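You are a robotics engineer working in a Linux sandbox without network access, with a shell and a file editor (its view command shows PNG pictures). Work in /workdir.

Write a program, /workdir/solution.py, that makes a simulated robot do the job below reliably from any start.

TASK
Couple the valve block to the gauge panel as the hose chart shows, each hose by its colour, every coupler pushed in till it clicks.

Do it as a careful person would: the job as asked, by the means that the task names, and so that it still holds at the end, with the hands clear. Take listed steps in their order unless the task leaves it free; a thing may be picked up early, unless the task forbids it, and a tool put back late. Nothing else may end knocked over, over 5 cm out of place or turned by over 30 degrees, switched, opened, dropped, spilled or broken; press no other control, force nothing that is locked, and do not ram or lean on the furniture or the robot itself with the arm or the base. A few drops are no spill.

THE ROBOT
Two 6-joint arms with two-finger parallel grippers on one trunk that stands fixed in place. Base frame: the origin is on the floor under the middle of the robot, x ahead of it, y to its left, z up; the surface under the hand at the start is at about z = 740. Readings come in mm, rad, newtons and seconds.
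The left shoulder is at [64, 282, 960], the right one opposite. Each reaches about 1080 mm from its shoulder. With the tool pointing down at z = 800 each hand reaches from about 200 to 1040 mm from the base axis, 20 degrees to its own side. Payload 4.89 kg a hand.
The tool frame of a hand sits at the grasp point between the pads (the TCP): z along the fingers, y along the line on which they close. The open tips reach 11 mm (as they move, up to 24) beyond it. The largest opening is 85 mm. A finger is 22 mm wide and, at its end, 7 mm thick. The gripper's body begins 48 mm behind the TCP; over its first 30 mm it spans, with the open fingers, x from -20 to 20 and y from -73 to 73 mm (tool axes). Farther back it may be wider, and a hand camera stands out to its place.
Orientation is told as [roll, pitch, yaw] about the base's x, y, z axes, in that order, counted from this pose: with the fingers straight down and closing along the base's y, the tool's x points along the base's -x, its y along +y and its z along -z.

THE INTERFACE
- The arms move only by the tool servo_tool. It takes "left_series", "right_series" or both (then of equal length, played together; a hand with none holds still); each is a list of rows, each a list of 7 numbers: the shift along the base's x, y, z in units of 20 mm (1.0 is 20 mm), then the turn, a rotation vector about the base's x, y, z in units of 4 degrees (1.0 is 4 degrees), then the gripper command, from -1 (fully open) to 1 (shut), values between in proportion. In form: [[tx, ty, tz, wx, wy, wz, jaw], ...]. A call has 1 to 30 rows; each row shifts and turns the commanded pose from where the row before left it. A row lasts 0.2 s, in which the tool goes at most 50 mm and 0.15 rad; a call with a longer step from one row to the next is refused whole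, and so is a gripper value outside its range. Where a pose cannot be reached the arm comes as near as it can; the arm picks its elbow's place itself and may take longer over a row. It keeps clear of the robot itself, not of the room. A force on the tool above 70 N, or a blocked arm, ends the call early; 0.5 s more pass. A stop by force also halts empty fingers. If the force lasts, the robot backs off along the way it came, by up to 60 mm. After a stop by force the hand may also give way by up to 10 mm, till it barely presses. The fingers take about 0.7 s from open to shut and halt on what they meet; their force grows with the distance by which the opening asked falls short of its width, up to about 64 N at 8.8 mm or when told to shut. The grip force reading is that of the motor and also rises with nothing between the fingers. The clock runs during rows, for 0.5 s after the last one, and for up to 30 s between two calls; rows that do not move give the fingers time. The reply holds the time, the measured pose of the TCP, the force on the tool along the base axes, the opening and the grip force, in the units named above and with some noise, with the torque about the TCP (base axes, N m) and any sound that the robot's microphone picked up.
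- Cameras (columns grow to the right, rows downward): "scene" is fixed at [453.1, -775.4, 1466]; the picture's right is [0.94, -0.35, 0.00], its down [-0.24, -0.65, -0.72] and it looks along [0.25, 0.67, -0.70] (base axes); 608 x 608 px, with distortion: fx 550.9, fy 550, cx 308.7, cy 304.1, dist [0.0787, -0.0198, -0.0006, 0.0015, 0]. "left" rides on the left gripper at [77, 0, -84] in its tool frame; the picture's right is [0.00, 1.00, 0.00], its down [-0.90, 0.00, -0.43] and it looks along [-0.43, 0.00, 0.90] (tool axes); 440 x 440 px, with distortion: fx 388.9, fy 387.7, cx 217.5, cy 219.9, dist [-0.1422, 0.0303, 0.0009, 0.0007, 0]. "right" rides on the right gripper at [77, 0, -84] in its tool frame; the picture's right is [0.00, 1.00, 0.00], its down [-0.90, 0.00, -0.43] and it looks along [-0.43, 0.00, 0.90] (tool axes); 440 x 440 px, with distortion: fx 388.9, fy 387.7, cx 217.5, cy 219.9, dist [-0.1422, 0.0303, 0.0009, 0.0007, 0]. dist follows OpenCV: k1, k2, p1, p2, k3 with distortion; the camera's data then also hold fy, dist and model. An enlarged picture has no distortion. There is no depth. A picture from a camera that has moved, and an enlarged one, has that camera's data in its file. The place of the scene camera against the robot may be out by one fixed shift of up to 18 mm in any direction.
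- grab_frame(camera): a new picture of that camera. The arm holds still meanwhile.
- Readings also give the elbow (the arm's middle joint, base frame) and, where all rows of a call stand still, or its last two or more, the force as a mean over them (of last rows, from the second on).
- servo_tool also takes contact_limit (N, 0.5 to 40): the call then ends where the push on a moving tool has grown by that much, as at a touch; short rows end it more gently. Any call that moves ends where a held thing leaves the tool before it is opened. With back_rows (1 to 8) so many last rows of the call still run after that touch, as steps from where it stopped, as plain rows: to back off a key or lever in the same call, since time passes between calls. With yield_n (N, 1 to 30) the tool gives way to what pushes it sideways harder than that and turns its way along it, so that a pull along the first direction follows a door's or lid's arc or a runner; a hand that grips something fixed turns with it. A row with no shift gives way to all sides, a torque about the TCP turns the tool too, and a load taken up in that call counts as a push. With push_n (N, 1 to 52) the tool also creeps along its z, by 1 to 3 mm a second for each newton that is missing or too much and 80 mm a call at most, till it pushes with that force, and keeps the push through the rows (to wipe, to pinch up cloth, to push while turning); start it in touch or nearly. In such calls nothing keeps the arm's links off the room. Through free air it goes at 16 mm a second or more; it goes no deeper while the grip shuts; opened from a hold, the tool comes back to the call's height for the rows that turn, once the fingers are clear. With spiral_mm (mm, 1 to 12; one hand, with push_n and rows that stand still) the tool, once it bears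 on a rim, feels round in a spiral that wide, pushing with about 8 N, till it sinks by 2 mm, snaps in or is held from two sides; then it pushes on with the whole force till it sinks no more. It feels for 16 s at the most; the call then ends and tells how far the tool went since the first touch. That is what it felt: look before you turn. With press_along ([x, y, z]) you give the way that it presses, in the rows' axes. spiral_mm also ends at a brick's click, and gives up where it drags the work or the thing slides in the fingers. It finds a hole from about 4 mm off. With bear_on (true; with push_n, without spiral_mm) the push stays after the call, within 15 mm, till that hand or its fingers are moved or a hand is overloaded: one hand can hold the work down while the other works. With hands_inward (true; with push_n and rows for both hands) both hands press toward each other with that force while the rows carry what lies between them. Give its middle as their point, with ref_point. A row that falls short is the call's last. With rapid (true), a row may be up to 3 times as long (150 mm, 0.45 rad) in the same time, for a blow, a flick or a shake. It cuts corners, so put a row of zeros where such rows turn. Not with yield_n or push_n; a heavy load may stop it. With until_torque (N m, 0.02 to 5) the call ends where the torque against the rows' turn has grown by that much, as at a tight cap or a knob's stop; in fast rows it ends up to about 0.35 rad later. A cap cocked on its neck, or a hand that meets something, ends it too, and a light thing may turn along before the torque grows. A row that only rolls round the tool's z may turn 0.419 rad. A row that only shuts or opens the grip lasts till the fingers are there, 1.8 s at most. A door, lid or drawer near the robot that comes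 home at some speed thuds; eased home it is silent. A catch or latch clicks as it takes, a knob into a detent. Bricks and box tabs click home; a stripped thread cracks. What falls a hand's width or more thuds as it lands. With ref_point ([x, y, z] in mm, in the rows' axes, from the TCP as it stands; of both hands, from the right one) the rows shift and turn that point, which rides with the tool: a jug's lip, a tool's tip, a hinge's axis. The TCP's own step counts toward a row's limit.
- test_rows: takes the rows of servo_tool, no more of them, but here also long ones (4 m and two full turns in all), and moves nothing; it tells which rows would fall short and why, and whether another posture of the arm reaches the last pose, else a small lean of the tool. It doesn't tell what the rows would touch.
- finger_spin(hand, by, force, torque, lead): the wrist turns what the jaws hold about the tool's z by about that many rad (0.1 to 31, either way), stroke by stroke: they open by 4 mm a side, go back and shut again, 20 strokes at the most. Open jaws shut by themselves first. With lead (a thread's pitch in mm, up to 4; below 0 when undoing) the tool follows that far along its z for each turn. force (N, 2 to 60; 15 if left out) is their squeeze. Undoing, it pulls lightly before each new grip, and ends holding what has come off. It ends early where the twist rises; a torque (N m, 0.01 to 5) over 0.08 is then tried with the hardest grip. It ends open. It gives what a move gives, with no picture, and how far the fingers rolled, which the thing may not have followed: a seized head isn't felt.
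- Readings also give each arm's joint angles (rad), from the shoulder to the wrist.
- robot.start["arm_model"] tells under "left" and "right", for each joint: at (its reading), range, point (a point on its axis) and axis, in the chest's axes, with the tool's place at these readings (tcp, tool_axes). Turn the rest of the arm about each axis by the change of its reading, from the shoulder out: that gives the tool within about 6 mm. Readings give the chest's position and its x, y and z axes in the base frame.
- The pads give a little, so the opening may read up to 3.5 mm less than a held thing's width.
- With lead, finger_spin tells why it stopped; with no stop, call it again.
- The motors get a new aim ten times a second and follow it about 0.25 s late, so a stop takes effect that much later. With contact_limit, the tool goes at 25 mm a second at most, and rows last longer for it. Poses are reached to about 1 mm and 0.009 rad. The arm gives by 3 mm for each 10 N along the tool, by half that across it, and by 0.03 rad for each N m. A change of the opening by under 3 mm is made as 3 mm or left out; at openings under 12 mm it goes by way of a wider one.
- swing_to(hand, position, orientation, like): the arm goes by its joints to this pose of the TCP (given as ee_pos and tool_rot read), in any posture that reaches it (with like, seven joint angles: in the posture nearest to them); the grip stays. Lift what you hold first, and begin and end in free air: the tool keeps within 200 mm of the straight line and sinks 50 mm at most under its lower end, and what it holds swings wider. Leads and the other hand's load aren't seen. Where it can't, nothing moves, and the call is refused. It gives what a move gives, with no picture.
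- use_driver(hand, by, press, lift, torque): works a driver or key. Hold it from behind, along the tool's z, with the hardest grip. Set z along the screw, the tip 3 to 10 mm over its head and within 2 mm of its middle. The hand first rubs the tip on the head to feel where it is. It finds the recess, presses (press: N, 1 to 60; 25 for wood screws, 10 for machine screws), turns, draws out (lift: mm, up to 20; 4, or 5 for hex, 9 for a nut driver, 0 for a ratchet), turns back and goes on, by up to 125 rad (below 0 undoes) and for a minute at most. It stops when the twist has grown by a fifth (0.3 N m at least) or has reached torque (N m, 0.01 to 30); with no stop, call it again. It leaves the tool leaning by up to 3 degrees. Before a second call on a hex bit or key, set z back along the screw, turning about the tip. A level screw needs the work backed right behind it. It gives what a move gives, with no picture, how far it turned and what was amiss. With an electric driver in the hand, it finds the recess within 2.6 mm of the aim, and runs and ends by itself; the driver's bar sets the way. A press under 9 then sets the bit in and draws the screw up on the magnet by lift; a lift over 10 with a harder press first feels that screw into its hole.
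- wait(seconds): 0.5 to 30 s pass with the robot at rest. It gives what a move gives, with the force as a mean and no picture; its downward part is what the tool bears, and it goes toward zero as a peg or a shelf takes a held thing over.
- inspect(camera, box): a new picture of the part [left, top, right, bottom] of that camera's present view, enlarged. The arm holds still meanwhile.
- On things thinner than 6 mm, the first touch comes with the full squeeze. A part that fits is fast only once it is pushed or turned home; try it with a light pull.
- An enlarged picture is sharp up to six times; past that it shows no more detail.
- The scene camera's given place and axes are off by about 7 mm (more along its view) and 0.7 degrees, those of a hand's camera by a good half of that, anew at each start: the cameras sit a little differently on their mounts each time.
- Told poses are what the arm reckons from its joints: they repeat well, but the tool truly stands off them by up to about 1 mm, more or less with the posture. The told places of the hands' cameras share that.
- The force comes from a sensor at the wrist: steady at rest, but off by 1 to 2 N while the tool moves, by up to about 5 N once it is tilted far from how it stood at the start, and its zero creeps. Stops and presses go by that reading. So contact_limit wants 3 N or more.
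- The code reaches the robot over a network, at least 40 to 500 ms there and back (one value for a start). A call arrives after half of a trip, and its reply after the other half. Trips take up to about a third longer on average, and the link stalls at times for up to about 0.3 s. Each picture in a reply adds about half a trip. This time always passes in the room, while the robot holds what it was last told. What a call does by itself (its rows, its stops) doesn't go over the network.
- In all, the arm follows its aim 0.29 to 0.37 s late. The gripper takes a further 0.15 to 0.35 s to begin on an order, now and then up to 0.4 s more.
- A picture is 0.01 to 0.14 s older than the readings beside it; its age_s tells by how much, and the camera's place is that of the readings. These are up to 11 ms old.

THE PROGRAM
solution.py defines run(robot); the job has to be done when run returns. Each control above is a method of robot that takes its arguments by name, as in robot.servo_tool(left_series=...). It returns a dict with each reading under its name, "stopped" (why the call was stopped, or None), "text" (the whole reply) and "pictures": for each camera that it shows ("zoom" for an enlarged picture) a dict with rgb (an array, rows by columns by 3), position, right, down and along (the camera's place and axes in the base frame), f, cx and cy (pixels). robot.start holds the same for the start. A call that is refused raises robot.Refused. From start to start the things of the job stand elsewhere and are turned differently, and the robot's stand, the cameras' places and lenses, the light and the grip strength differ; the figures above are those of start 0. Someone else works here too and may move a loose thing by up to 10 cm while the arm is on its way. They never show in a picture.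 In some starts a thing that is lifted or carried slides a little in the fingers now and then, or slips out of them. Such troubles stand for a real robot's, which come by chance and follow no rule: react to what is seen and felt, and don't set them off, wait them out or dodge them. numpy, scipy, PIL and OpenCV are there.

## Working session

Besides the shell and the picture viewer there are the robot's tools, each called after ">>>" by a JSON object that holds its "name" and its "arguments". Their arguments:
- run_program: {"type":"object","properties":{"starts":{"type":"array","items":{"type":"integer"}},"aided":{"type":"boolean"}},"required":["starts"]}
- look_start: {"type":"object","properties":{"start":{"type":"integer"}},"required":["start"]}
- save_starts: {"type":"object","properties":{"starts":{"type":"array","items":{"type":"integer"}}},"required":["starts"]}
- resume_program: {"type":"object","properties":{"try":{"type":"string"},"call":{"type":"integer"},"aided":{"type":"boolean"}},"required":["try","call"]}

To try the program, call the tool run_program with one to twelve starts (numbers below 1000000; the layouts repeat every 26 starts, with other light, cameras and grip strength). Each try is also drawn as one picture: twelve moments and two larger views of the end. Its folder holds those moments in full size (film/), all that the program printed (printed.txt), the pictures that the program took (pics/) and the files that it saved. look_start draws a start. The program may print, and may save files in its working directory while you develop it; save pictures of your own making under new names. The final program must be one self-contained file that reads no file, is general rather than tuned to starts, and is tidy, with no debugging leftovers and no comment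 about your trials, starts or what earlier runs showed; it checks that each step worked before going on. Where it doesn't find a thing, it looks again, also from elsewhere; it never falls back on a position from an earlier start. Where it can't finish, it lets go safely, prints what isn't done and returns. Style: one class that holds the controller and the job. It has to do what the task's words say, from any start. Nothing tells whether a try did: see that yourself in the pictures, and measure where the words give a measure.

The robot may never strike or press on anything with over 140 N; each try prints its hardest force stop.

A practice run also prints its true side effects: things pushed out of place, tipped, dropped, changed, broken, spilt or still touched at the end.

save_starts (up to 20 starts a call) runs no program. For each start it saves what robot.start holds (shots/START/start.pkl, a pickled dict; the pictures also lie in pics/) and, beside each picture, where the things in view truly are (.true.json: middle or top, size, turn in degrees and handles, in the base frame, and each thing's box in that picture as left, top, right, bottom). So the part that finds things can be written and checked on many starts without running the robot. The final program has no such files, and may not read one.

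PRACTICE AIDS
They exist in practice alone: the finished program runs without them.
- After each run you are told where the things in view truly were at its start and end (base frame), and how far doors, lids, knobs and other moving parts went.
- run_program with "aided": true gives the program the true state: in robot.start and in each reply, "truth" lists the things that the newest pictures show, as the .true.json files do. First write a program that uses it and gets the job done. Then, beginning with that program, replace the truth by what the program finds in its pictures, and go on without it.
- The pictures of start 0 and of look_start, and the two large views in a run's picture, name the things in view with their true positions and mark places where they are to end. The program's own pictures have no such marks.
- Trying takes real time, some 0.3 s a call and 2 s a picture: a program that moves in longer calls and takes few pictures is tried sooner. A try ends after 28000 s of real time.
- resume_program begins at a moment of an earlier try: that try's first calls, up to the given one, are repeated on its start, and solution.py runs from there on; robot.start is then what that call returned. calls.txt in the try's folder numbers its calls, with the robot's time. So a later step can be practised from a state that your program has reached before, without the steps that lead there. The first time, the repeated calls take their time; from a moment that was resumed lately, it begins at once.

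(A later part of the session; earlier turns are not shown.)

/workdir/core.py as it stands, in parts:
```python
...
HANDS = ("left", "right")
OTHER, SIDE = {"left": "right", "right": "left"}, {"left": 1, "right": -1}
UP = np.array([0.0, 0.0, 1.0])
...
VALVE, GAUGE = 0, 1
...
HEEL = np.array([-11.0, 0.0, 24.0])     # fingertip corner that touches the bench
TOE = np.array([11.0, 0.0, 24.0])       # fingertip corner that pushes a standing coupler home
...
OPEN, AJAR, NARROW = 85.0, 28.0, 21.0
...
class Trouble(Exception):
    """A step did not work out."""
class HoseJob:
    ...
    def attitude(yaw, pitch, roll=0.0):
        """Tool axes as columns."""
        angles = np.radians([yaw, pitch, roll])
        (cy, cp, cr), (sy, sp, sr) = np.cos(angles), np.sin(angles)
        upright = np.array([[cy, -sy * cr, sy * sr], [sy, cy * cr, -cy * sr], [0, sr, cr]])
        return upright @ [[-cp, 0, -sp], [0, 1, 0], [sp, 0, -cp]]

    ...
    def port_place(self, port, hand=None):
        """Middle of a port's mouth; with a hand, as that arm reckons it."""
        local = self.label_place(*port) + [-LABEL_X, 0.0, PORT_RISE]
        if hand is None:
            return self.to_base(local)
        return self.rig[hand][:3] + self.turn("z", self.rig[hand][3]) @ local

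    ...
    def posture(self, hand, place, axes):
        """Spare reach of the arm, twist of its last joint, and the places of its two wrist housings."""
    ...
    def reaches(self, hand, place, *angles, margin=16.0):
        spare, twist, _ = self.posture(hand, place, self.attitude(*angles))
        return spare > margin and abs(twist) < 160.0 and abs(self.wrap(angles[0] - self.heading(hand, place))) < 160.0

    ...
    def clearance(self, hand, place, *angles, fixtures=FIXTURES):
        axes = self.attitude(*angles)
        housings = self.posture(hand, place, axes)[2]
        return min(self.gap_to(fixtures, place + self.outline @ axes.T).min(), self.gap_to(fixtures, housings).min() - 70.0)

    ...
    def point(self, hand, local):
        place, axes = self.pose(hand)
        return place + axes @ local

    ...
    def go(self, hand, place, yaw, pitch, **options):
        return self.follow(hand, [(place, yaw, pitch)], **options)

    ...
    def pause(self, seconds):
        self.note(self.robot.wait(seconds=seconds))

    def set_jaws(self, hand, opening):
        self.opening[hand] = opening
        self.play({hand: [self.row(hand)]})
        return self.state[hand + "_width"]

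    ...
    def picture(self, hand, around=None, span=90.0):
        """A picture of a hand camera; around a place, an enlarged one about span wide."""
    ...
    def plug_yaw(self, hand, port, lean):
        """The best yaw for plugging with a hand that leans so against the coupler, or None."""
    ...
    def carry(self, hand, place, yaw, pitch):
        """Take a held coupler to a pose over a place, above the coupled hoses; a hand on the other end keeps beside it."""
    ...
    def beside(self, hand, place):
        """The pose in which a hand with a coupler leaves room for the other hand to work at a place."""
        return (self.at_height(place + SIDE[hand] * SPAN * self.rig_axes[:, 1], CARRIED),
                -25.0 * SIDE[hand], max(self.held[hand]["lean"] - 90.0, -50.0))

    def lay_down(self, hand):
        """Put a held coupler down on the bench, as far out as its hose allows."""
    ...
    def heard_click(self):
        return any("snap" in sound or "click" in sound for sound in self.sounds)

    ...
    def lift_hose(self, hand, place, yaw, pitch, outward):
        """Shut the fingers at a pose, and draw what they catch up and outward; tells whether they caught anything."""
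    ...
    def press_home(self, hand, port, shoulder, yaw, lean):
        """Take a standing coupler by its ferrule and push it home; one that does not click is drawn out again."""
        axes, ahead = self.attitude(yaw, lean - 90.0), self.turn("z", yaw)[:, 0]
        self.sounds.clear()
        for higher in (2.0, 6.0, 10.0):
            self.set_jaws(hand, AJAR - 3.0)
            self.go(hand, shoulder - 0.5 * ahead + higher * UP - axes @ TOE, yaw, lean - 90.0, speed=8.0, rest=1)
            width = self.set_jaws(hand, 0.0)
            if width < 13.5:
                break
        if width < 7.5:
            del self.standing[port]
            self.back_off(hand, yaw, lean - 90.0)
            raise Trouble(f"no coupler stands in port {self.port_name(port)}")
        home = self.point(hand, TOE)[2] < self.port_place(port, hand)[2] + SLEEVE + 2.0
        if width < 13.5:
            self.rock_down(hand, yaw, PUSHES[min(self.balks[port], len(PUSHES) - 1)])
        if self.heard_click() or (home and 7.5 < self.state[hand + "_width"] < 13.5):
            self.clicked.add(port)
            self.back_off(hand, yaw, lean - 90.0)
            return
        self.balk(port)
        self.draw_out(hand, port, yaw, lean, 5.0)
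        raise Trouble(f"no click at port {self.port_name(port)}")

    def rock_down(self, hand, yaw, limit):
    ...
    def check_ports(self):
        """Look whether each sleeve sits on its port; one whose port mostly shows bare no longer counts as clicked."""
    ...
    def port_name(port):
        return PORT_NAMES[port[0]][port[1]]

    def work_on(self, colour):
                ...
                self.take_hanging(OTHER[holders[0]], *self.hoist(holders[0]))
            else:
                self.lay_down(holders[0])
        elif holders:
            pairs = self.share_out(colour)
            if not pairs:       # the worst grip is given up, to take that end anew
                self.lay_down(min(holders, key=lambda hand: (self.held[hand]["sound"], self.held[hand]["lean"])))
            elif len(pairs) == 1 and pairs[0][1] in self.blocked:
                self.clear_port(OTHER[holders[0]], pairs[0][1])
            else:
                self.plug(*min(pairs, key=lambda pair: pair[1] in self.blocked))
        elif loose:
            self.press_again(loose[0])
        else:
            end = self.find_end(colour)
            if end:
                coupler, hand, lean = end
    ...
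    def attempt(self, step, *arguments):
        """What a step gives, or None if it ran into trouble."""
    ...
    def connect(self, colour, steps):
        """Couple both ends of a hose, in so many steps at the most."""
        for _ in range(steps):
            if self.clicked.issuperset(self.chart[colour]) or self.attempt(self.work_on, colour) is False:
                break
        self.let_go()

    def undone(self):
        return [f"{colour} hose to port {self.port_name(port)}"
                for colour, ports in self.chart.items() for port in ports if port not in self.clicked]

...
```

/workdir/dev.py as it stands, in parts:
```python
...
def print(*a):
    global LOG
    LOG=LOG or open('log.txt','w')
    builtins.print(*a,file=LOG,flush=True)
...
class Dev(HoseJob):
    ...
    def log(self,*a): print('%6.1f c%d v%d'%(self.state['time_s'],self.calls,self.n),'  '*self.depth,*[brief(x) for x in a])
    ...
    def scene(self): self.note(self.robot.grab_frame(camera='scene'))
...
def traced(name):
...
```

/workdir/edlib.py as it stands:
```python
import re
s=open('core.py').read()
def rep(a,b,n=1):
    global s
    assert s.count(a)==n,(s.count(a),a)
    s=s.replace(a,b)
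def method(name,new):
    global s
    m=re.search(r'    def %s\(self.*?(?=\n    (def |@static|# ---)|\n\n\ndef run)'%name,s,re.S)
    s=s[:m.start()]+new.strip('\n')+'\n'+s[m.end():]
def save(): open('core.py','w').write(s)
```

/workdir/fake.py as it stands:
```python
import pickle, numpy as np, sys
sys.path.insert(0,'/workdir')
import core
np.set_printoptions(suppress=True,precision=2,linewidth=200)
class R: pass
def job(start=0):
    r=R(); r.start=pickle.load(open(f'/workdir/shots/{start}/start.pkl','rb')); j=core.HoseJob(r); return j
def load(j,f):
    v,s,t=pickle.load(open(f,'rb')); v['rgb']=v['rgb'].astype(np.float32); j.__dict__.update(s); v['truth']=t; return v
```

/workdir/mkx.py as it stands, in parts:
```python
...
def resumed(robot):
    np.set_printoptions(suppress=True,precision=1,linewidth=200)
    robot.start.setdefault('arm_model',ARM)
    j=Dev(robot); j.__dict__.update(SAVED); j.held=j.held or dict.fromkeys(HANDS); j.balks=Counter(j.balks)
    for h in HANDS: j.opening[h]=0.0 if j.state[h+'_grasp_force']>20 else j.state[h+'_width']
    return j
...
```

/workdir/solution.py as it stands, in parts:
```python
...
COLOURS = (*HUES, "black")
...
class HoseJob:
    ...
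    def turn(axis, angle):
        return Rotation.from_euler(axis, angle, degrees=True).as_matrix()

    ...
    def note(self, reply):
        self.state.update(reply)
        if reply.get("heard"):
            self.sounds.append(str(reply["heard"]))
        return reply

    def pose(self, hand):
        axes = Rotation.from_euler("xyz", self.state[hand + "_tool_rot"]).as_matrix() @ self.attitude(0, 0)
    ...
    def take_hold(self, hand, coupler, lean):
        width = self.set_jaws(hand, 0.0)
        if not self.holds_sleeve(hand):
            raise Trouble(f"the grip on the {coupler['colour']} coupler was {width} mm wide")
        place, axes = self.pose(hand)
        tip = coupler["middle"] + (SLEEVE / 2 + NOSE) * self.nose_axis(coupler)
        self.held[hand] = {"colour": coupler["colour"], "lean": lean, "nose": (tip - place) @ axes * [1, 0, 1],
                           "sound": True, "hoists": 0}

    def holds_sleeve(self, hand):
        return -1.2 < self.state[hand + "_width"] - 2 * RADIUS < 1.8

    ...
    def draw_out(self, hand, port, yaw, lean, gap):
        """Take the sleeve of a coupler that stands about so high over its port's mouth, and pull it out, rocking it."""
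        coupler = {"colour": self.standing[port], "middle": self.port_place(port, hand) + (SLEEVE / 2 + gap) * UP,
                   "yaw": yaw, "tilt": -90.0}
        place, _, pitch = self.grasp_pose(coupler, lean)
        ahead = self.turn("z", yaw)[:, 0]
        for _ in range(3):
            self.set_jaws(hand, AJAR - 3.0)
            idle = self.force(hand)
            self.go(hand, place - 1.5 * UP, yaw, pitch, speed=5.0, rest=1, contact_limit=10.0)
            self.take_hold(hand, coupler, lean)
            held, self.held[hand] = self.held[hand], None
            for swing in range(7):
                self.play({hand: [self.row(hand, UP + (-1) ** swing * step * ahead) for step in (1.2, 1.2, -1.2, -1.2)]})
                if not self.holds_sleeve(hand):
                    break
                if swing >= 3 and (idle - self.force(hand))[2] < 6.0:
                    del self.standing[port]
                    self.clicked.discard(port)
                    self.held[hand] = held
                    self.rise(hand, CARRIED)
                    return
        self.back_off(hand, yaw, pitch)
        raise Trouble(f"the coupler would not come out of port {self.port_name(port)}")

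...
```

```bash
cd /workdir && cp solution_final_v6b.py solution.py && cat $(ls -d runs/*_start178 | tail -1)/log.txt | cut -c1-170
```

```text
1108.9 c1 v0  angles -10.0 -33.2 9.2 [-0.6 -0.2 35.9]
1108.9 c3 v1  truth [887. 151. 809.]
1111.1 c4 v1  . [-0.5 -0.3 34.4] [-10.  -34.3] [-0.7  0.5 22.7] 9.2
1113.0 c5 v1  . [-0.9 -0.6 33.7] [-10.2 -34.2] [-2.  -0.4 25.6] 9.2
1114.8 c6 v1  . [ 0.9 -1.  32.9] [-10.1 -34.8] [ 2.1  0.  26.9] 9.2
1116.7 c7 v1  . [-0.2 -0.6 31.2] [-10.1 -34.5] [-3.   1.3 29.4] 9.2
1118.6 c8 v1  . [ 0.7 -0.5 30.6] [-10.1 -34.8] [-1.2 -0.7 32.4] 9.2
1120.5 c9 v1  . [-0.9 -0.5 30.1] [-10.  -34.5] [-4.1  0.9 36.6] 9.2
1122.4 c10 v1  . [ 0.3 -0.5 30. ] [-10.1 -34.9] [-1.6  0.2 38.3] 9.2
1124.3 c11 v1  . [-0.2 -0.4 29.9] [-10.1 -34.8] [-4.9  1.6 42.3] 9.2
1126.2 c12 v1  . [ 0.5 -0.5 29.7] [-10.2 -35.1] [-3.6  1.  46.3] 9.2
1128.1 c13 v1  . [-0.4 -0.8 29. ] [-10.2 -35.1] [-4.6  1.  49.6] 9.2
1128.1 c14 v1  HEARD snap
1130.0 c14 v1  . [-0.  -0.5 27.9] [-10.1 -35.2] [-5.3  2.8 51.3] 9.2
1131.3 c15 v1  . [ 0.  -0.6 27.9] [-10.1 -33.7] [-1.7  1.2 10.9] 9.2
1131.3 c17 v2  truth [887. 151. 805.]
1132.8 c18 v2  . [ 0.  -0.6 27.9] [-10.  -33.7] [-2.6  1.8 12.5] 9.2
1134.1 c19 v2  . [ 0.  -0.6 27.9] [-10.  -33.7] [-2.6  1.9 14.2] 9.2
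1135.4 c20 v2  . [ 0.1 -0.6 27.9] [-10.  -33.7] [-2.8  1.8 15.8] 9.2
1136.7 c21 v2  . [ 0.1 -0.6 27.9] [-10.  -33.7] [-2.9  2.  17.5] 9.2
1138.0 c22 v2  . [-0.  -0.6 27.9] [-10.1 -33.7] [-3.2  2.  19.4] 9.2
1139.3 c23 v2  . [-0.  -0.6 27.9] [-10.1 -33.8] [-3.4  1.9 20.9] 9.2
1140.6 c24 v2  . [-0.  -0.7 27.9] [-10.1 -33.8] [-3.7  2.1 22.4] 9.2
1141.9 c25 v2  . [-0.1 -0.7 27.9] [-10.  -33.8] [-3.9  2.1 24.3] 9.2
1143.2 c26 v2  . [-0.1 -0.7 27.9] [-10.  -33.8] [-3.6  2.2 22.4] 9.2
1144.5 c27 v2  . [-0.  -0.7 27.9] [-10.1 -33.8] [-3.5  2.2 20.9] 9.2
1145.8 c28 v2  . [-0.  -0.7 27.9] [-10.1 -33.8] [-3.1  2.  19.3] 9.2
1147.1 c29 v2  . [-0.  -0.7 27.9] [-10.1 -33.8] [-3.1  1.9 17.5] 9.2
1148.3 c30 v2  . [-0.1 -0.6 28. ] [-10.  -33.7] [-2.7  1.9 16.1] 9.2
1149.6 c31 v2  . [ 0.  -0.6 28. ] [-10.  -33.7] [-2.5  1.9 14.5] 9.2
1150.9 c32 v2  . [ 0.  -0.6 28. ] [-10.  -33.7] [-2.4  1.9 12.4] 9.2
1152.2 c33 v2  . [-0.  -0.6 28. ] [-10.1 -33.6] [-2.1  1.7 11. ] 9.2
1153.5 c34 v2  . [ 0.1 -0.6 28. ] [-10.1 -33.6] [-2.   1.6  9.3] 9.2
1154.8 c35 v2  . [ 0.  -0.6 28. ] [-10.1 -33.5] [-1.7  1.5  7.7] 9.2
1156.1 c36 v2  . [ 0.  -0.6 28.1] [-10.1 -33.5] [-1.5  1.5  6. ] 9.2
1157.4 c37 v2  . [-0.  -0.6 28.1] [-10.1 -33.4] [-1.1  1.3  4.6] 9.2
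1158.7 c38 v2  . [-0.1 -0.6 28.1] [-10.1 -33.3] [-0.2  1.   3.8] 9.2
1160.0 c39 v2  . [ 0.  -0.6 28.2] [-10.1 -33.3] [0.1 0.6 1.6] 9.2
1160.0 c41 v3  truth [887. 151. 805.]
1160.0 c41 v3  pull
1162.4 c42 v3  . [-0.3 -0.3 30.8] [-10.1 -33.2] [ 0.5 -1.6  0.5] 9.2
1163.7 c43 v3  . [-0.4 -0.1 30.8] [-10.1 -33.2] [ 1.5 -3.1  0.3] 9.2
1165.9 c44 v3  . [-0.3 -0.1 31.3] [-10.1 -33.1] [ 0.1 -2.7 -1.7] 9.2
1167.2 c45 v3  . [-0.5  0.2 33.3] [-10.1 -33. ] [-0.1 -2.4 -0.7] 9.2
1167.2 c46 v3  HEARD pop
1169.4 c46 v3  . [-0.   0.1 36.5] [-10.1 -33.4] [ 0.7 -1.7  4.7] 9.2
1170.7 c47 v3  . [-0.  -0.  36.5] [-10.  -33.2] [ 0.9 -0.6  2. ] 9.2
1172.2 c48 v3  . [-0.1  0.1 36.5] [-10.1 -33.3] [ 1.5 -1.9 -0.1] 9.2
1173.5 c49 v3  . [-0.2  0.3 39.5] [-10.1 -33.1] [-0.2  0.8 -0.2] 9.2
1173.5 c51 v4  truth [887. 151. 816.]
1173.5 c51 v4  END
```

```bash
cd /workdir; cat runs/*/log.txt | grep -o "HEARD.*" | sort | uniq -c; for f in $(grep -l "HEARD.*pop" runs/*/log.txt); do echo "== $f"; grep -B6 "HEARD.*pop" $f | grep -v " \. \[" | cut -c1-130; grep -n "> \|HEARD" $f | grep -B2 "pop" | cut -c1-120; done | head -80; echo; grep -c "> clear_port" runs/*/log.txt | grep -v ":0"
```

```text
     19 HEARD pop
      1 HEARD pop, pop
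    775 HEARD snap
     25 HEARD thud
      5 HEARD thud, thud
== runs/020_start0/log.txt
 746.4 c357 v76  < work_on True cpu 1.30
 746.4 c357 v76  > work_on blue
 789.1 c377 v82    > unplug (1 0)
 808.4 c386 v82      HEARD pop
214: 746.4 c357 v76  > work_on blue
215: 789.1 c377 v82    > unplug (1 0)
216: 808.4 c386 v82      HEARD pop
== runs/020_start1/log.txt
 623.4 c334 v79    < find_way {left 20 {yellow [729.3 160.5 749. ] 0.00 40.0 2.9 0.99 0.14 True} True} cpu 0.08
 623.4 c334 v79    > pick left {yellow [797.3 235.  749. ] 0.00 29.6 2.9 0.99 0.14 True} 20
yellow hose: the fingers met something beside the yellow coupler
 637.4 c341 v80  > let_go
 641.3 c343 v80  > work_on yellow
 658.2 c349 v82    > unplug (0 2)
 680.4 c360 v82      HEARD pop
--
1791.3 c923 v187    < find_way {right 60} cpu 0.01
1791.3 c923 v187    > pick right {green [ 674.2 -392.8  749. ] 0.00 1.58 3.2 0.73 -0.51 True} 60
green hose: the grip on the green coupler was 17.3 mm wide
1810.9 c930 v188  > let_go
1815.2 c932 v188  > work_on green
1833.3 c938 v190    > unplug (0 3)
1851.3 c948 v190      HEARD pop
180: 641.3 c343 v80  > work_on yellow
181: 658.2 c349 v82    > unplug (0 2)
182: 680.4 c360 v82      HEARD pop
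--
493:1815.2 c932 v188  > work_on green
494:1833.3 c938 v190    > unplug (0 3)
495:1851.3 c948 v190      HEARD pop
== runs/020_start12/log.txt
 622.2 c317 v68  > let_go
 626.8 c319 v68  > work_on black
 648.7 c329 v71    < examine None cpu 0.35
 691.4 c346 v76    < examine None cpu 0.36
 707.5 c350 v77    < examine None cpu 0.25
 707.5 c350 v77    > unplug (0 4)
 733.5 c360 v77      HEARD pop
181: 626.8 c319 v68  > work_on black
185: 707.5 c350 v77    > unplug (0 4)
186: 733.5 c360 v77      HEARD pop
== runs/020_start5/log.txt
 515.4 c254 v64    < find_way {left 0 {yellow [679.  250.6 749.8] 0.00 20.0 0.86 0.87 0.02 True} True} cpu 0.11
 515.4 c254 v64    > pick left {yellow [775.9 246.3 749.8] 0.00 -43.1 0.86 0.87 0.02 True} 0
yellow hose: the fingers met something beside the yellow coupler
 530.9 c260 v65  > let_go
 535.5 c262 v65  > work_on yellow
 580.8 c282 v71    > unplug (0 2)
 605.2 c293 v71      HEARD pop
--
 655.3 c316 v72  < work_on True cpu 1.62
 655.3 c316 v72  > work_on yellow
 710.7 c343 v81    < examine None cpu 0.45
 710.7 c343 v81    > unplug (0 2)
 741.3 c354 v81      HEARD pop
--
 789.4 c376 v82  > work_on yellow
 817.1 c390 v88      err [-1.9  4.4 -1.2] 168.2 80
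 817.1 c390 v88      rig [ 26. 172.   8.] -57 0
 817.1 c390 v88    < examine {yellow [725.1 142.4 749.8] 0.00 -56.8 -0.47 0.95 0.00 True} cpu 0.69
 817.1 c390 v88    < find_way None cpu 0.04
 853.2 c404 v92    > unplug (0 2)
 878.4 c415 v92      HEARD pop
--
 926.6 c437 v93  < work_on True cpu 2.1
 926.6 c437 v93  > work_on yellow
 971.5 c458 v99    > unplug (0 2)
 996.2 c469 v99      HEARD pop
--
1044.8 c491 v100  < work_on True cpu 1.80
1044.8 c491 v100  > work_on yellow
1089.6 c512 v106    > unplug (0 2)
1113.6 c523 v106      HEARD pop
--
1572.3 c714 v144    < find_way {left 25} cpu 0.02
1572.3 c714 v144    > pick left {blue [649.1 250.6 752.3] -8.7 -48.6 2.4 0.98 -0.07 False} 25
blue hose: the fingers met something beside the blue coupler
1587.9 c720 v145  > let_go
1592.6 c722 v145  > work_on blue

runs/026_start45/log.txt:1
runs/027_start48/log.txt:1
runs/027_start50/log.txt:1
runs/032_start104/log.txt:1
runs/032_start130/log.txt:1
```

```bash
cd /workdir && cat > t27.py <<'EOF'
from fake import *
from core import *
for ox,oy in ((748,120),(748,70),(748,-130),(698,70),(648,-30)):
    j=job(0); j.origin=np.array([ox,oy,740.]); j.rig={h:np.r_[j.origin,0] for h in HANDS}
    print('rig',ox,oy)
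    for port in ((1,0),(1,1),(1,2),(1,5),(0,0),(0,5)):
        out=[]
        for hand in HANDS:
            mouth=j.port_place(port,hand); s=''
            for yaw in SIDE[hand]*np.array([-80.,-60,-10.]):
                for pitch in (-10.,-25.,-40.):
                    ax=j.attitude(yaw,pitch); place=mouth+1.5*UP-ax@TOE
                    s+='%4d'%j.posture(hand,place+30*UP,ax)[0]+('!' if j.clearance(hand,place,yaw,pitch)<0 else ' ')
                s+='|'
            out.append(s+' plug %s'%j.plug_yaw(hand,port,57))
        print(port,'  '.join(out))
EOF
python t27.py
```

```text
rig 748 120
(1, 0)   87  110  127 |  99  142  178 | 111  177  227 | plug 0  -121  -72  -33 |-115  -55   -7 |-117  -62  -21 | plug None
(1, 1)   77  104  125 |  88  135  173 |  99  164  214 | plug 0   -89  -41   -3 | -82  -22   23 | -83  -27   14 | plug 20
(1, 2)   64   94  119 |  74  124  164 |  83  147  196 | plug 0   -59  -13   23 | -51    7   53 | -51    6   49 | plug 0
(1, 5)    6   46   78 |  14   70  114 |  18   79  125 | plug 0    18   57   88 |  27   82  125 |  32   94  140 | plug 0
(0, 0)  217  244  265 | 229  276  316 | 240  307  359 | plug 0    -4   48   91 |   1   64  113 |  -3   49   89 | plug 0
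(0, 5)  136  180  216 | 144  203  250 | 146  207  253 | plug 0   131  175  212 | 139  198  246 | 141  202  247 | plug 0
rig 748 70
(1, 0)   78  104  125 |  89  135  173 | 100  165  215 | plug 0   -91  -43   -5 | -84  -25   21 | -86  -29   12 | plug 30
(1, 1)   65   95  119 |  75  125  164 |  84  149  198 | plug 0   -61  -15   21 | -53    4   51 | -53    3   47 | plug 0
(1, 2)   49   82  110 |  58  110  152 |  66  129  177 | plug 0   -32   11   46 | -24   32   78 | -23   35   79 | plug 0
(1, 5)  -16   25   60 |  -8   48   93 |  -6   53   98 | plug 0    38   73  102 |  47  100  142 |  53  116  164 | plug 0
(0, 0)  205  236  261 | 216  267  309 | 225  291  342 | plug 0    28   80  122 |  34   97  146 |  31   85  126 | plug 0
(0, 5)  110  157  195 | 118  178  226 | 119  178  223 | plug 0   154  196  230 | 163  221  268 | 167  229  276 | plug 0
rig 748 -130
(1, 0)   14   53   85 |  23   78  122 |  27   89  135 | plug 0    10   49   82 |  19   74  118 |  23   84  130 | plug 0
(1, 1)   -9   32   66 |  -1   55  100 |   1   61  107 | plug 0    32   68   98 |  41   95  137 |  47  109  156 | plug 0
(1, 2)  -35    8   43 | -28   29   75 | -26   32   76 | plug 0    51   84  111 |  60  112  153 |  68  131  180 | plug 0
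(1, 5) -128  -78  -38 |-121  -61  -14 |-124  -69  -28 | plug None    89  110  126 | 100  143  178 | 113  178  229 | plug 0
(0, 0)  126  171  208 | 134  193  241 | 136  196  241 | plug 0   141  184  220 | 149  208  255 | 152  213  259 | plug 0
(0, 5)  -11   42   85 |  -5   57  106 | -10   42   81 | plug 0   219  245  265 | 231  278  317 | 242  309  362 | plug 0
rig 698 70
(1, 0)  127  154  175 | 138  185  224 | 148  213  264 | plug 0   -51   -2   37 | -45   15   62 | -47    8   49 | plug 0
(1, 1)  113  144  170 | 123  174  214 | 132  196  246 | plug 0   -19   27   66 | -12   47   94 | -13   43   86 | plug 0
(1, 2)   96  131  159 | 105  158  201 | 112  175  224 | plug 0    10   55   92 |  17   76  122 |  18   76  120 | plug 0
(1, 5)   26   70  106 |  34   92  138 |  36   95  139 | plug 0    84  121  151 |  93  147  191 |  99  162  209 | plug 0
(0, 0)  253  285  312 | 263  316  360 | 272  338  390 | plug 0    66  119  163 |  72  135  185 |  67  121  160 | plug 0
(0, 5)  152  201  240 | 160  221  271 | 159  218  261 | plug 0   199  242  278 | 207  266  315 | 210  272  319 | plug 0
rig 648 -30
(1, 0)  145  181  211 | 155  209  252 | 161  225  273 | plug 0    47   95  133 |  54  114  162 |  54  111  154 | plug 0
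(1, 1)  124  164  196 | 133  189  234 | 138  200  247 | plug 0    76  121  158 |  84  143  190 |  85  144  189 | plug 0
(1, 2)  100  143  178 | 108  166  212 | 111  172  217 | plug 0   103  145  180 | 111  169  215 | 114  175  221 | plug 0
(1, 5)   12   62  101 |  18   80  127 |  16   72  113 | plug 0   165  196  222 | 175  226  267 | 184  249  298 | plug 0
(0, 0)  261  304  340 | 270  330  379 | 273  336  384 | plug 0   169  221  264 | 175  239  290 | 172  228  270 | plug 0
(0, 5)  130  184  228 | 135  199  250 | 131  184  224 | plug 0   286  324  355 | 296  353  400 | 302  367  418 | plug 0
```

```bash
cd /workdir && for f in $(grep -l "HEARD.*pop" runs/*/log.txt); do awk -v f=$f '/> /{last=$0} /HEARD.*pop/{print f, last, "=>", $0}' $f; done | sed 's/  */ /g' | cut -c1-170; for r in 026_start45 027_start48 027_start50 032_start104 032_start130; do echo "== $r"; grep -v " \. \[" runs/$r/log.txt | grep -A14 "> clear_port" | cut -c1-130 | grep -v "sleeve_front\|held_side\|inhand"; done
```

```text
runs/020_start0/log.txt 789.1 c377 v82 > unplug (1 0) => 808.4 c386 v82 HEARD pop
runs/020_start1/log.txt 658.2 c349 v82 > unplug (0 2) => 680.4 c360 v82 HEARD pop
runs/020_start1/log.txt 1833.3 c938 v190 > unplug (0 3) => 1851.3 c948 v190 HEARD pop
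runs/020_start12/log.txt 707.5 c350 v77 > unplug (0 4) => 733.5 c360 v77 HEARD pop
runs/020_start5/log.txt 580.8 c282 v71 > unplug (0 2) => 605.2 c293 v71 HEARD pop
runs/020_start5/log.txt 710.7 c343 v81 > unplug (0 2) => 741.3 c354 v81 HEARD pop
runs/020_start5/log.txt 853.2 c404 v92 > unplug (0 2) => 878.4 c415 v92 HEARD pop
runs/020_start5/log.txt 971.5 c458 v99 > unplug (0 2) => 996.2 c469 v99 HEARD pop
runs/020_start5/log.txt 1089.6 c512 v106 > unplug (0 2) => 1113.6 c523 v106 HEARD pop
runs/020_start5/log.txt 1611.8 c728 v147 > unplug (1 0) => 1634.9 c739 v147 HEARD pop
runs/020_start9/log.txt 751.2 c359 v76 > unplug (0 5) => 770.3 c369 v76 HEARD pop
runs/022_start27/log.txt 1960.5 c783 v190 > unplug (1 5) => 1986.8 c793 v190 HEARD pop
runs/024_start33/log.txt 1851.4 c888 v135 > recover => 1852.8 c890 v135 HEARD pop
runs/024_start47/log.txt 1814.8 c729 v133 > unplug (1 2) => 1871.4 c751 v133 HEARD pop, pop
runs/024_start47/log.txt 1880.3 c755 v133 > lay_down left => 1884.3 c757 v133 HEARD pop
runs/024_start47/log.txt 2033.2 c826 v148 > unplug (0 3) => 2065.0 c837 v148 HEARD pop
runs/025_start43/log.txt 1388.4 c682 v139 > draw_out left (0 0) 0 50 1.00 => 1399.3 c689 v139 HEARD pop
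runs/027_start52/log.txt 1527.8 c684 v152 > draw_out right (1 5) 30 50 1.00 => 1538.5 c691 v152 HEARD pop
runs/031_start57/log.txt 1013.3 c288 v63 > draw_out right (1 4) -20 50 1.00 => 1030.2 c298 v63 HEARD pop
runs/036_start178/log.txt => 1167.2 c46 v3 HEARD pop
== 026_start45
1318.6 c21 v1    > clear_port left (1 2)
1350.8 c27 v1      jaws left 0.00 4.4 [1.1 0.4 5.2] [-79.6 -10.2] [1.8 0.2 2.8]
1352.7 c29 v2      !! ['stopped in row 2 (left hand): the held thing left the tool; the commanded pose is now the measured one']
1354.3 c30 v2      jaws left 28.0 27.9 [-3.8  0.2 16.8] [-79.5 -10.2] [ 1.2 -0.2  1.1]
1364.8 c33 v3  < work_on True cpu 0.09
1364.8 c33 v3  > work_on red
1364.8 c33 v3    > plug right (1 2)
1392.7 c45 v4      < enter_bore True cpu 0.03
1392.7 c45 v4      > press_home right (1 2) [836.4 -53.1 824.6] 80 50.0
1394.4 c46 v4        jaws right 25.0 25.2 [-0.3 -1.3 19.6] [ 79.9 -40.1] [-0.2  1.  -0.3]
1398.2 c48 v4        jaws right 0.00 9.2 [ 1.3  8.4 44.1] [ 79.9 -40.1] [-0.7  0.3 -2.5]
1402.7 c51 v4        HEARD snap
== 027_start48
1564.8 c786 v153    > clear_port left (1 2)
1605.0 c797 v153  < work_on True cpu 0.08
1605.0 c797 v153  > work_on red
1605.0 c797 v153    > plug right (1 2)
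1629.8 c809 v154      < enter_bore True cpu 0.02
1629.8 c809 v154      > press_home right (1 2) [886.2  97.1 824.6] 70 57.0
1638.4 c815 v154        HEARD snap
1648.1 c821 v154  < work_on True cpu 0.15
1667.5 c831 v158  doubtful set()
All six hoses are coupled.
1676.2 c834 v158  END real 3291.7
== 027_start50
1152.3 c558 v107    > clear_port right (0 1)
1214.0 c573 v107  < work_on True cpu 0.11
1214.0 c573 v107  > work_on blue
1214.0 c573 v107    > plug left (0 1)
1239.1 c585 v108      < enter_bore True cpu 0.01
1239.1 c585 v108      > press_home left (0 1) [648.2  88.9 831.7] 0 35
1246.0 c590 v108        HEARD snap
1255.8 c596 v108  < work_on True cpu 0.13
1255.8 c596 v108  > work_on red
1278.1 c609 v114      rig [  16. -315.    8.] -11 0
1278.1 c609 v114    < examine {red [ 662.8 -295.1  749.2] 0.00 -11.3 5.6 0.97 -0.06 True} cpu 0.76
1278.1 c609 v114    > pick right {red [ 662.8 -295.1  749.2] 0.00 -11.3 5.6 0.97 -0.06 True} 35
1294.0 c618 v115  < work_on True cpu 1.95
== 032_start104
1274.4 c619 v146    > clear_port right (0 4)
1336.5 c634 v146  < work_on True cpu 0.13
1336.5 c634 v146  > work_on black
1336.5 c634 v146    > plug left (0 4)
1363.1 c646 v147      < enter_bore True cpu 0.01
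1363.1 c646 v147      > press_home left (0 4) [699.1 -97.9 833.3] 0 35
1374.1 c653 v147        HEARD snap
1384.8 c659 v147  < work_on True cpu 0.19
1384.8 c659 v147  > work_on green
1411.2 c673 v153      err [-2.7 -0.5  0.7] -0.44 90
1411.2 c673 v153      rig [-109. -470.    8.] 4 0
1411.2 c673 v153    < examine {green [ 590.3 -499.5  748.7] 0.00 3.6 2.1 0.94 -0.57 True} cpu 0.87
== 032_start130
1553.6 c712 v174    > clear_port left (0 4)
1612.6 c725 v174  < work_on True cpu 0.09
1612.6 c725 v174  > work_on black
1612.6 c725 v174    > plug right (0 4)
1638.7 c737 v175      < enter_bore True cpu 0.01
1638.7 c737 v175      > press_home right (0 4) [ 697.4 -100.1  830.3] 0 35
1643.8 c741 v175        HEARD snap
1654.0 c747 v175  < work_on True cpu 0.13
1654.0 c747 v175  > work_on green
1676.8 c760 v181      err [-2.4 -1.   1. ] -0.66 90
1676.8 c760 v181      rig [-107. -470.    8.] 3 0
1676.8 c760 v181    < examine {green [ 589.6 -500.   749. ] 0.00 3.3 2.2 0.94 -0.47 True} cpu 0.77
```

```bash
cd /workdir && cat > ed17.py <<'EOF'
from edlib import *
method('clear_port','''
    def clear_port(self, holder, port):
        """Pinch a hose that may hang low over a port, and lift it away.

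        The free hand does that while the holder of the coupler waits aside; failing that, the holder lays its coupler down.
        """
        hand = OTHER[holder]
        self.blocked.remove(port)
        if self.pinch_poses(hand, port) and self.balks[port] != 4:
            self.carry(holder, *self.beside(holder, self.port_place(port)))
        elif self.balks[port] > 2:
            self.lay_down(holder)
            hand = holder
        for pose in self.pinch_poses(hand, port):
            if self.lift_hose(hand, *pose, (-30.0, 30.0)[self.balks[port] % 2]):
                return

    def pinch_poses(self, hand, port):
        """Poses in reach that have the fingertips just over a port, closing in one direction and in another."""
        poses = {}
        for yaw, pitch in itertools.product(SIDE[hand] * np.array([-75.0, -10.0]), (-10.0, -25.0, -40.0)):
            axes = self.attitude(yaw, pitch)
            place = self.port_place(port, hand) + max(5.0, 1.0 - TOE[0] * axes[2, 0]) * UP - axes @ (HEEL + TOE) / 2
            if self.reaches(hand, place + 30.0 * UP, yaw, pitch) and self.clearance(hand, place, yaw, pitch) > -1.0:
                poses.setdefault(yaw, (place, yaw, pitch))
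        return list(poses.values())
''')
rep('''self.clear_port(OTHER[holders[0]], pairs[0][1])''','''self.clear_port(*pairs[0])''')
rep('''        if self.heard_click() or (home and 7.5 < self.state[hand + "_width"] < 13.5):
            self.clicked.add(port)
''','''        clicked = self.heard_click() or (home and 7.5 < self.state[hand + "_width"] < 13.5)
        if clicked and (not self.balks[port] or self.stays_home(hand, yaw, lean - 90.0)):
            self.clicked.add(port)
''')
rep('''        raise Trouble(f"no click at port {self.port_name(port)}")
''','''        raise Trouble(f"the coupler {'came up again' if clicked else 'did not click'} at port {self.port_name(port)}")

    def stays_home(self, hand, yaw, pitch):
        """Let go of a coupler that has clicked, and feel whether its sleeve stays down; a hose pinched under it lifts it."""
        place = self.pose(hand)[0]
        self.set_jaws(hand, AJAR - 3.0)
        self.go(hand, place + 1.5 * UP, yaw, pitch)
        self.pause(6.0)
        return self.set_jaws(hand, 0.0) < 13.0
''')
save()
EOF
python ed17.py && cat > t28.py <<'EOF'
from fake import *
from core import *
for ox,oy in ((748,120),(748,70),(748,-130),(698,70),(648,-30)):
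    j=job(0); j.origin=np.array([ox,oy,740.]); j.rig={h:np.r_[j.origin,0] for h in HANDS}
    print('rig',ox,oy)
    for port in ((1,0),(1,1),(1,2),(1,5),(0,0),(0,5)):
        print(port,[[(int(y),int(p)) for _,y,p in j.pinch_poses(h,port)] for h in HANDS])
EOF
python t28.py; cat > exp.py <<'EOF'
def setup(robot):
    j=resumed(robot)
    j.standing={p:c for c in ('orange','yellow','black') for p in j.chart[c]}; j.standing[(VALVE,3)]='green'
    j.clicked=set(j.standing); j.busy='left'; j.parked=set()
    return j
def green(j):
    j.picture('left'); j.scene()
    j.log('truth',*[np.array(x['centre']) for x in j.state.get('truth') or [] if x['name']=='green coupler'])
for _n in ('stays_home','lift_hose','set_jaws'): traced(_n)
def run(robot):
    j=setup(robot); port=(GAUGE,1); hand='left'
    try:
        j.standing[port]='green'; j.balks[port]=3
        f=j.balk
        def balk(p):
            f(p); green(j)
            if not hasattr(j,'once'): j.once=1; j.balks[p]=BALKS
        j.balk=balk
        j.attempt(j.press_home,hand,port,j.point(hand,TOE)-2*UP,-10.0,57.0)
        j.connect('green',12); j.check_ports(); green(j); j.log(j.undone())
    except Exception: print(traceback.format_exc())
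    j.log('END')
BALKS=2
EOF
python mkx.py runs/034_start178/recon.pkl exp.py
```

```text
rig 748 120
(1, 0) [[(-75, -10), (-10, -10)], []]
(1, 1) [[(-75, -10), (-10, -10)], [(10, -40)]]
(1, 2) [[(-75, -10), (-10, -10)], [(75, -40), (10, -40)]]
(1, 5) [[(-75, -25), (-10, -10)], [(75, -10), (10, -10)]]
(0, 0) [[(-75, -10), (-10, -10)], [(75, -25), (10, -25)]]
(0, 5) [[(-75, -10), (-10, -10)], [(75, -10), (10, -10)]]
rig 748 70
(1, 0) [[(-75, -10), (-10, -10)], [(10, -40)]]
(1, 1) [[(-75, -10), (-10, -10)], [(75, -40), (10, -40)]]
(1, 2) [[(-75, -10), (-10, -10)], [(75, -25), (10, -25)]]
(1, 5) [[(-75, -25), (-10, -25)], [(75, -10), (10, -10)]]
(0, 0) [[(-75, -10), (-10, -10)], [(75, -10), (10, -10)]]
(0, 5) [[(-75, -10), (-10, -10)], [(75, -10), (10, -10)]]
rig 748 -130
(1, 0) [[(-75, -10), (-10, -10)], [(75, -10), (10, -10)]]
(1, 1) [[(-75, -25), (-10, -25)], [(75, -10), (10, -10)]]
(1, 2) [[(-75, -25), (-10, -25)], [(75, -10), (10, -10)]]
(1, 5) [[], [(75, -10), (10, -10)]]
(0, 0) [[(-75, -10), (-10, -10)], [(75, -10), (10, -10)]]
(0, 5) [[(-75, -25), (-10, -25)], [(75, -10), (10, -10)]]
rig 698 70
(1, 0) [[(-75, -10), (-10, -10)], [(75, -40), (10, -25)]]
(1, 1) [[(-75, -10), (-10, -10)], [(75, -25), (10, -25)]]
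(1, 2) [[(-75, -10), (-10, -10)], [(75, -10), (10, -10)]]
(1, 5) [[(-75, -10), (-10, -10)], [(75, -10), (10, -10)]]
(0, 0) [[(-75, -10), (-10, -10)], [(75, -10), (10, -10)]]
(0, 5) [[(-75, -10), (-10, -10)], [(75, -10), (10, -10)]]
rig 648 -30
(1, 0) [[(-75, -10), (-10, -10)], [(75, -10), (10, -10)]]
(1, 1) [[(-75, -10), (-10, -10)], [(75, -10), (10, -10)]]
(1, 2) [[(-75, -10), (-10, -10)], [(75, -10), (10, -10)]]
(1, 5) [[(-75, -10), (-10, -10)], [(75, -10), (10, -10)]]
(0, 0) [[(-75, -10), (-10, -10)], [(75, -10), (10, -10)]]
(0, 5) [[(-75, -10), (-10, -10)], [(75, -10), (10, -10)]]
```

>>> {"name": "resume_program", "arguments": {"try": "034_start178", "call": 538, "aided": true}}

```text
start 178: the program ran to its end; ended at 1288 s after 78 calls; force stops 0; side effects: none; picture: runs/037_start178/film.png
truly, at the start (base frame, mm): red test hose middle [885.0, -201.0, 745.0]; red coupler middle [733.0, -233.0, 748.0], turned -74.0 degrees; red coupler middle [754.0, -281.0, 748.0], turned -67.0 degrees; blue test hose middle [880.0, 534.0, 743.0]; blue coupler middle [729.0, 515.0, 748.0], turned -75.0 degrees; blue coupler middle [739.0, 477.0, 748.0], turned -75.0 degrees; yellow test hose middle [909.0, 298.0, 743.0]; yellow coupler middle [759.0, 321.0, 748.0], turned -96.0 degrees; yellow coupler middle [755.0, 281.0, 748.0], turned -96.0 degrees; green test hose middle [790.0, -310.0, 743.0]; green coupler middle [639.0, -344.0, 748.0], turned -58.0 degrees; green coupler middle [660.0, -377.0, 748.0], turned -54.0 degrees; black test hose middle [728.0, 340.0, 744.0]; black coupler middle [668.0, 291.0, 748.0], turned -128.0 degrees; black coupler middle [644.0, 260.0, 748.0], turned -128.0 degrees; orange test hose middle [857.0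, -196.0, 745.0]
truly, at the end (base frame, mm): red test hose middle [824.0, -152.0, 744.0]; blue test hose middle [880.0, 534.0, 743.0]; blue coupler middle [729.0, 515.0, 748.0], turned -75.0 degrees; blue coupler middle [739.0, 477.0, 748.0], turned -75.0 degrees; yellow test hose middle [885.0, 105.0, 842.0]; yellow coupler middle [886.0, -11.0, 804.0], turned 59.0 degrees; yellow coupler middle [748.0, 94.0, 812.0], turned -89.0 degrees; green test hose middle [892.0, 33.0, 858.0]; green coupler middle [748.0, 47.0, 812.0], turned -83.0 degrees; green coupler middle [887.0, 151.0, 804.0], turned 82.0 degrees; black test hose middle [879.0, 30.0, 840.0]; black coupler middle [886.0, -65.0, 804.0], turned -103.0 degrees; black coupler middle [748.0, 1.0, 812.0], turned 144.0 degrees; orange test hose middle [889.0, -58.0, 868.0]; orange coupler middle [748.0, -45.0, 812.0], turned -90.0 degrees; orange coupler middle [886.0, 43.0, 804.0], turned 81.0 degrees
```

```bash
cd /workdir && cp solution_final_v6b.py solution.py && grep -v " \. \[" $(ls -d runs/*_start178 | tail -1)/log.txt | cut -c1-200
```

```text
1107.4 c0 v0  > press_home left (1 1) [884.6 150.4 823.8] -10.0 57.0
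1108.3 c1 v0    < set_jaws 25.6 cpu 0.00
1110.9 c3 v0    < set_jaws 9.2 cpu 0.00
1128.0 c13 v0    HEARD snap
1133.3 c15 v0      < set_jaws 24.8 cpu 0.00
1134.2 c16 v0      swinging
1142.2 c18 v0      < set_jaws 16.3 cpu 0.00
1142.2 c18 v0    < stays_home False cpu 0.01
1142.2 c20 v1    truth [887. 150. 806.]
1142.2 c20 v1    > draw_out left (1 1) -10.0 57.0 5.0
1143.8 c21 v1      < set_jaws 24.8 cpu 0.00
1146.7 c23 v1      < set_jaws 16.8 cpu 0.00
1149.7 c26 v1      HEARD pop
Trouble: the coupler came up again at port 2
1162.1 c28 v1  > recover
1164.5 c29 v1    < set_jaws 28.8 cpu 0.00
1166.8 c30 v1  > work_on green
1166.8 c30 v1    > clear_port left (1 1)
1186.7 c35 v1        < set_jaws 0.00 cpu 0.01
1188.4 c36 v1        < set_jaws 28.1 cpu 0.01
1198.6 c37 v1      < lift_hose False cpu 0.06
1214.9 c41 v1        < set_jaws 3.6 cpu 0.01
1221.7 c44 v1        < set_jaws 27.6 cpu 0.01
1228.2 c45 v1      < lift_hose True cpu 0.08
1228.2 c46 v1  < work_on True cpu 0.18
1228.2 c46 v1  > work_on green
1228.2 c46 v1    > plug left (1 1)
1240.1 c51 v2      < sleeve_front 2.5 cpu 0.03
1240.1 c51 v2      inhand [0.5 0.9 1.9] 1 w 16.1
1252.5 c58 v2        < held_sideways True cpu 0.01
1252.5 c58 v2      < enter_bore True cpu 0.02
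1252.5 c58 v2      > press_home left (1 1) [885.1 150.3 823.5] -10 57.0
1253.8 c59 v2        < set_jaws 24.4 cpu 0.00
1257.0 c61 v2        < set_jaws 9.2 cpu 0.01
1258.8 c63 v2        HEARD snap
1265.5 c66 v2          < set_jaws 25.2 cpu 0.01
1266.4 c67 v2          swinging
1274.4 c69 v2          < set_jaws 9.2 cpu 0.00
1274.4 c69 v2        < stays_home True cpu 0.02
1275.7 c70 v2        < set_jaws 25.9 cpu 0.00
1278.7 c73 v2  < work_on True cpu 0.24
1287.6 c76 v3  doubtful set()
1287.6 c78 v4  truth [748.  47. 812.] [887. 151. 804.]
1287.6 c78 v4  (red hose to port 3 red hose to port P blue hose to port 1 blue hose to port T)
1287.6 c78 v4  END
```

```bash
cd /workdir && cat > ed18.py <<'EOF'
from edlib import *
rep('''        if self.pinch_poses(hand, port) and self.balks[port] != 4:''','''        if self.pinch_poses(hand, port):''')
rep('''        The free hand does that while the holder of the coupler waits aside; failing that, the holder lays its coupler down.
''','''        The free hand does that while the other waits aside; where it cannot reach, the other lays its coupler down for it.
''')
rep('''            self.sounds.append(str(reply["heard"]))
''','''            self.sounds.append(str(reply["heard"]))
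            if "pop" in self.sounds[-1]:    # some coupler has left its catch, so each one is to be tried again
                self.clicked = set()
''')
rep('''        ahead = self.turn("z", yaw)[:, 0]
        for _ in range(3):
            self.set_jaws(hand, AJAR - 3.0)
''','''        ahead, others = self.turn("z", yaw)[:, 0], self.clicked - {port}
        for _ in range(3):
            self.set_jaws(hand, AJAR - 3.0)
''')
rep('''                if not self.holds_sleeve(hand):
                    break
                if swing >= 3''','''                self.clicked = set(others)      # a pop is this coupler's
                if not self.holds_sleeve(hand):
                    break
                if swing >= 3''')
rep('''                    self.clicked.discard(port)
''','')
save()
EOF
python ed18.py && python - <<'EOF'
s=open('exp.py').read()
s=s.replace("BALKS=2","BALKS=3").replace("        f=j.balk\n","        pp=j.pinch_poses; j.pinch_poses=lambda h,p: pp(h,p) if h=='left' else []\n        f=j.balk\n")
s=s.replace("j.connect('green',12); j.check_ports();","j.connect('green',16); j.check_ports(); green(j); j.log(str(j.undone())); j.pinch_poses=pp\n        j.connect('blue',16); j.connect('red',16); j.log('POP'); j.clicked=set()\n        for p in set(j.standing)-j.clicked: j.connect(j.standing[p],1)\n        j.log(str(j.undone()))\n        for c in COLOURS: j.connect(c,16)\n        j.check_ports();")
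s+="CAP=4000\n"
open('exp.py','w').write(s)
EOF
python mkx.py runs/034_start178/recon.pkl exp.py; python -c "import ast;ast.parse(open('solution.py').read())"
```

```text
(no output)
```

>>> {"name": "resume_program", "arguments": {"try": "034_start178", "call": 538, "aided": true}}

```text
start 178: the program ran to its end; ended at 2159 s after 499 calls; force stops 0; side effects: th orange hose is still touched; picture: runs/038_start178/film.png
truly, at the start (base frame, mm): red test hose middle [885.0, -201.0, 745.0]; red coupler middle [733.0, -233.0, 748.0], turned -74.0 degrees; red coupler middle [754.0, -281.0, 748.0], turned -67.0 degrees; blue test hose middle [880.0, 534.0, 743.0]; blue coupler middle [729.0, 515.0, 748.0], turned -75.0 degrees; blue coupler middle [739.0, 477.0, 748.0], turned -75.0 degrees; yellow test hose middle [909.0, 298.0, 743.0]; yellow coupler middle [759.0, 321.0, 748.0], turned -96.0 degrees; yellow coupler middle [755.0, 281.0, 748.0], turned -96.0 degrees; green test hose middle [790.0, -310.0, 743.0]; green coupler middle [639.0, -344.0, 748.0], turned -58.0 degrees; green coupler middle [660.0, -377.0, 748.0], turned -54.0 degrees; black test hose middle [728.0, 340.0, 744.0]; black coupler middle [668.0, 291.0, 748.0], turned -128.0 degrees; black coupler middle [644.0, 260.0, 748.0], turned -128.0 degrees; orange test hose middle [857.0, -196.0, 745.0]
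truly, at the end (base frame, mm): red test hose middle [847.0, 208.0, 817.0]; red coupler middle [748.0, 185.0, 812.0], turned -94.0 degrees; red coupler middle [886.0, 97.0, 804.0], turned 67.0 degrees; blue test hose middle [808.0, 252.0, 795.0]; blue coupler middle [690.0, 299.0, 748.0], turned 177.0 degrees; blue coupler middle [748.0, 139.0, 812.0], turned 12.0 degrees; yellow test hose middle [889.0, 100.0, 842.0]; yellow coupler middle [886.0, -11.0, 804.0], turned 59.0 degrees; yellow coupler middle [748.0, 93.0, 812.0], turned -89.0 degrees; green test hose middle [895.0, 53.0, 875.0]; green coupler middle [748.0, 47.0, 812.0], turned -87.0 degrees; green coupler middle [886.0, 152.0, 804.0], turned -2.0 degrees; black test hose middle [885.0, 22.0, 844.0]; black coupler middle [885.0, -65.0, 806.0], turned -112.0 degrees; black coupler middle [748.0, 1.0, 812.0], turned 145.0 degrees; orange test hose middle [864.0, -38.0, 899.0]
```

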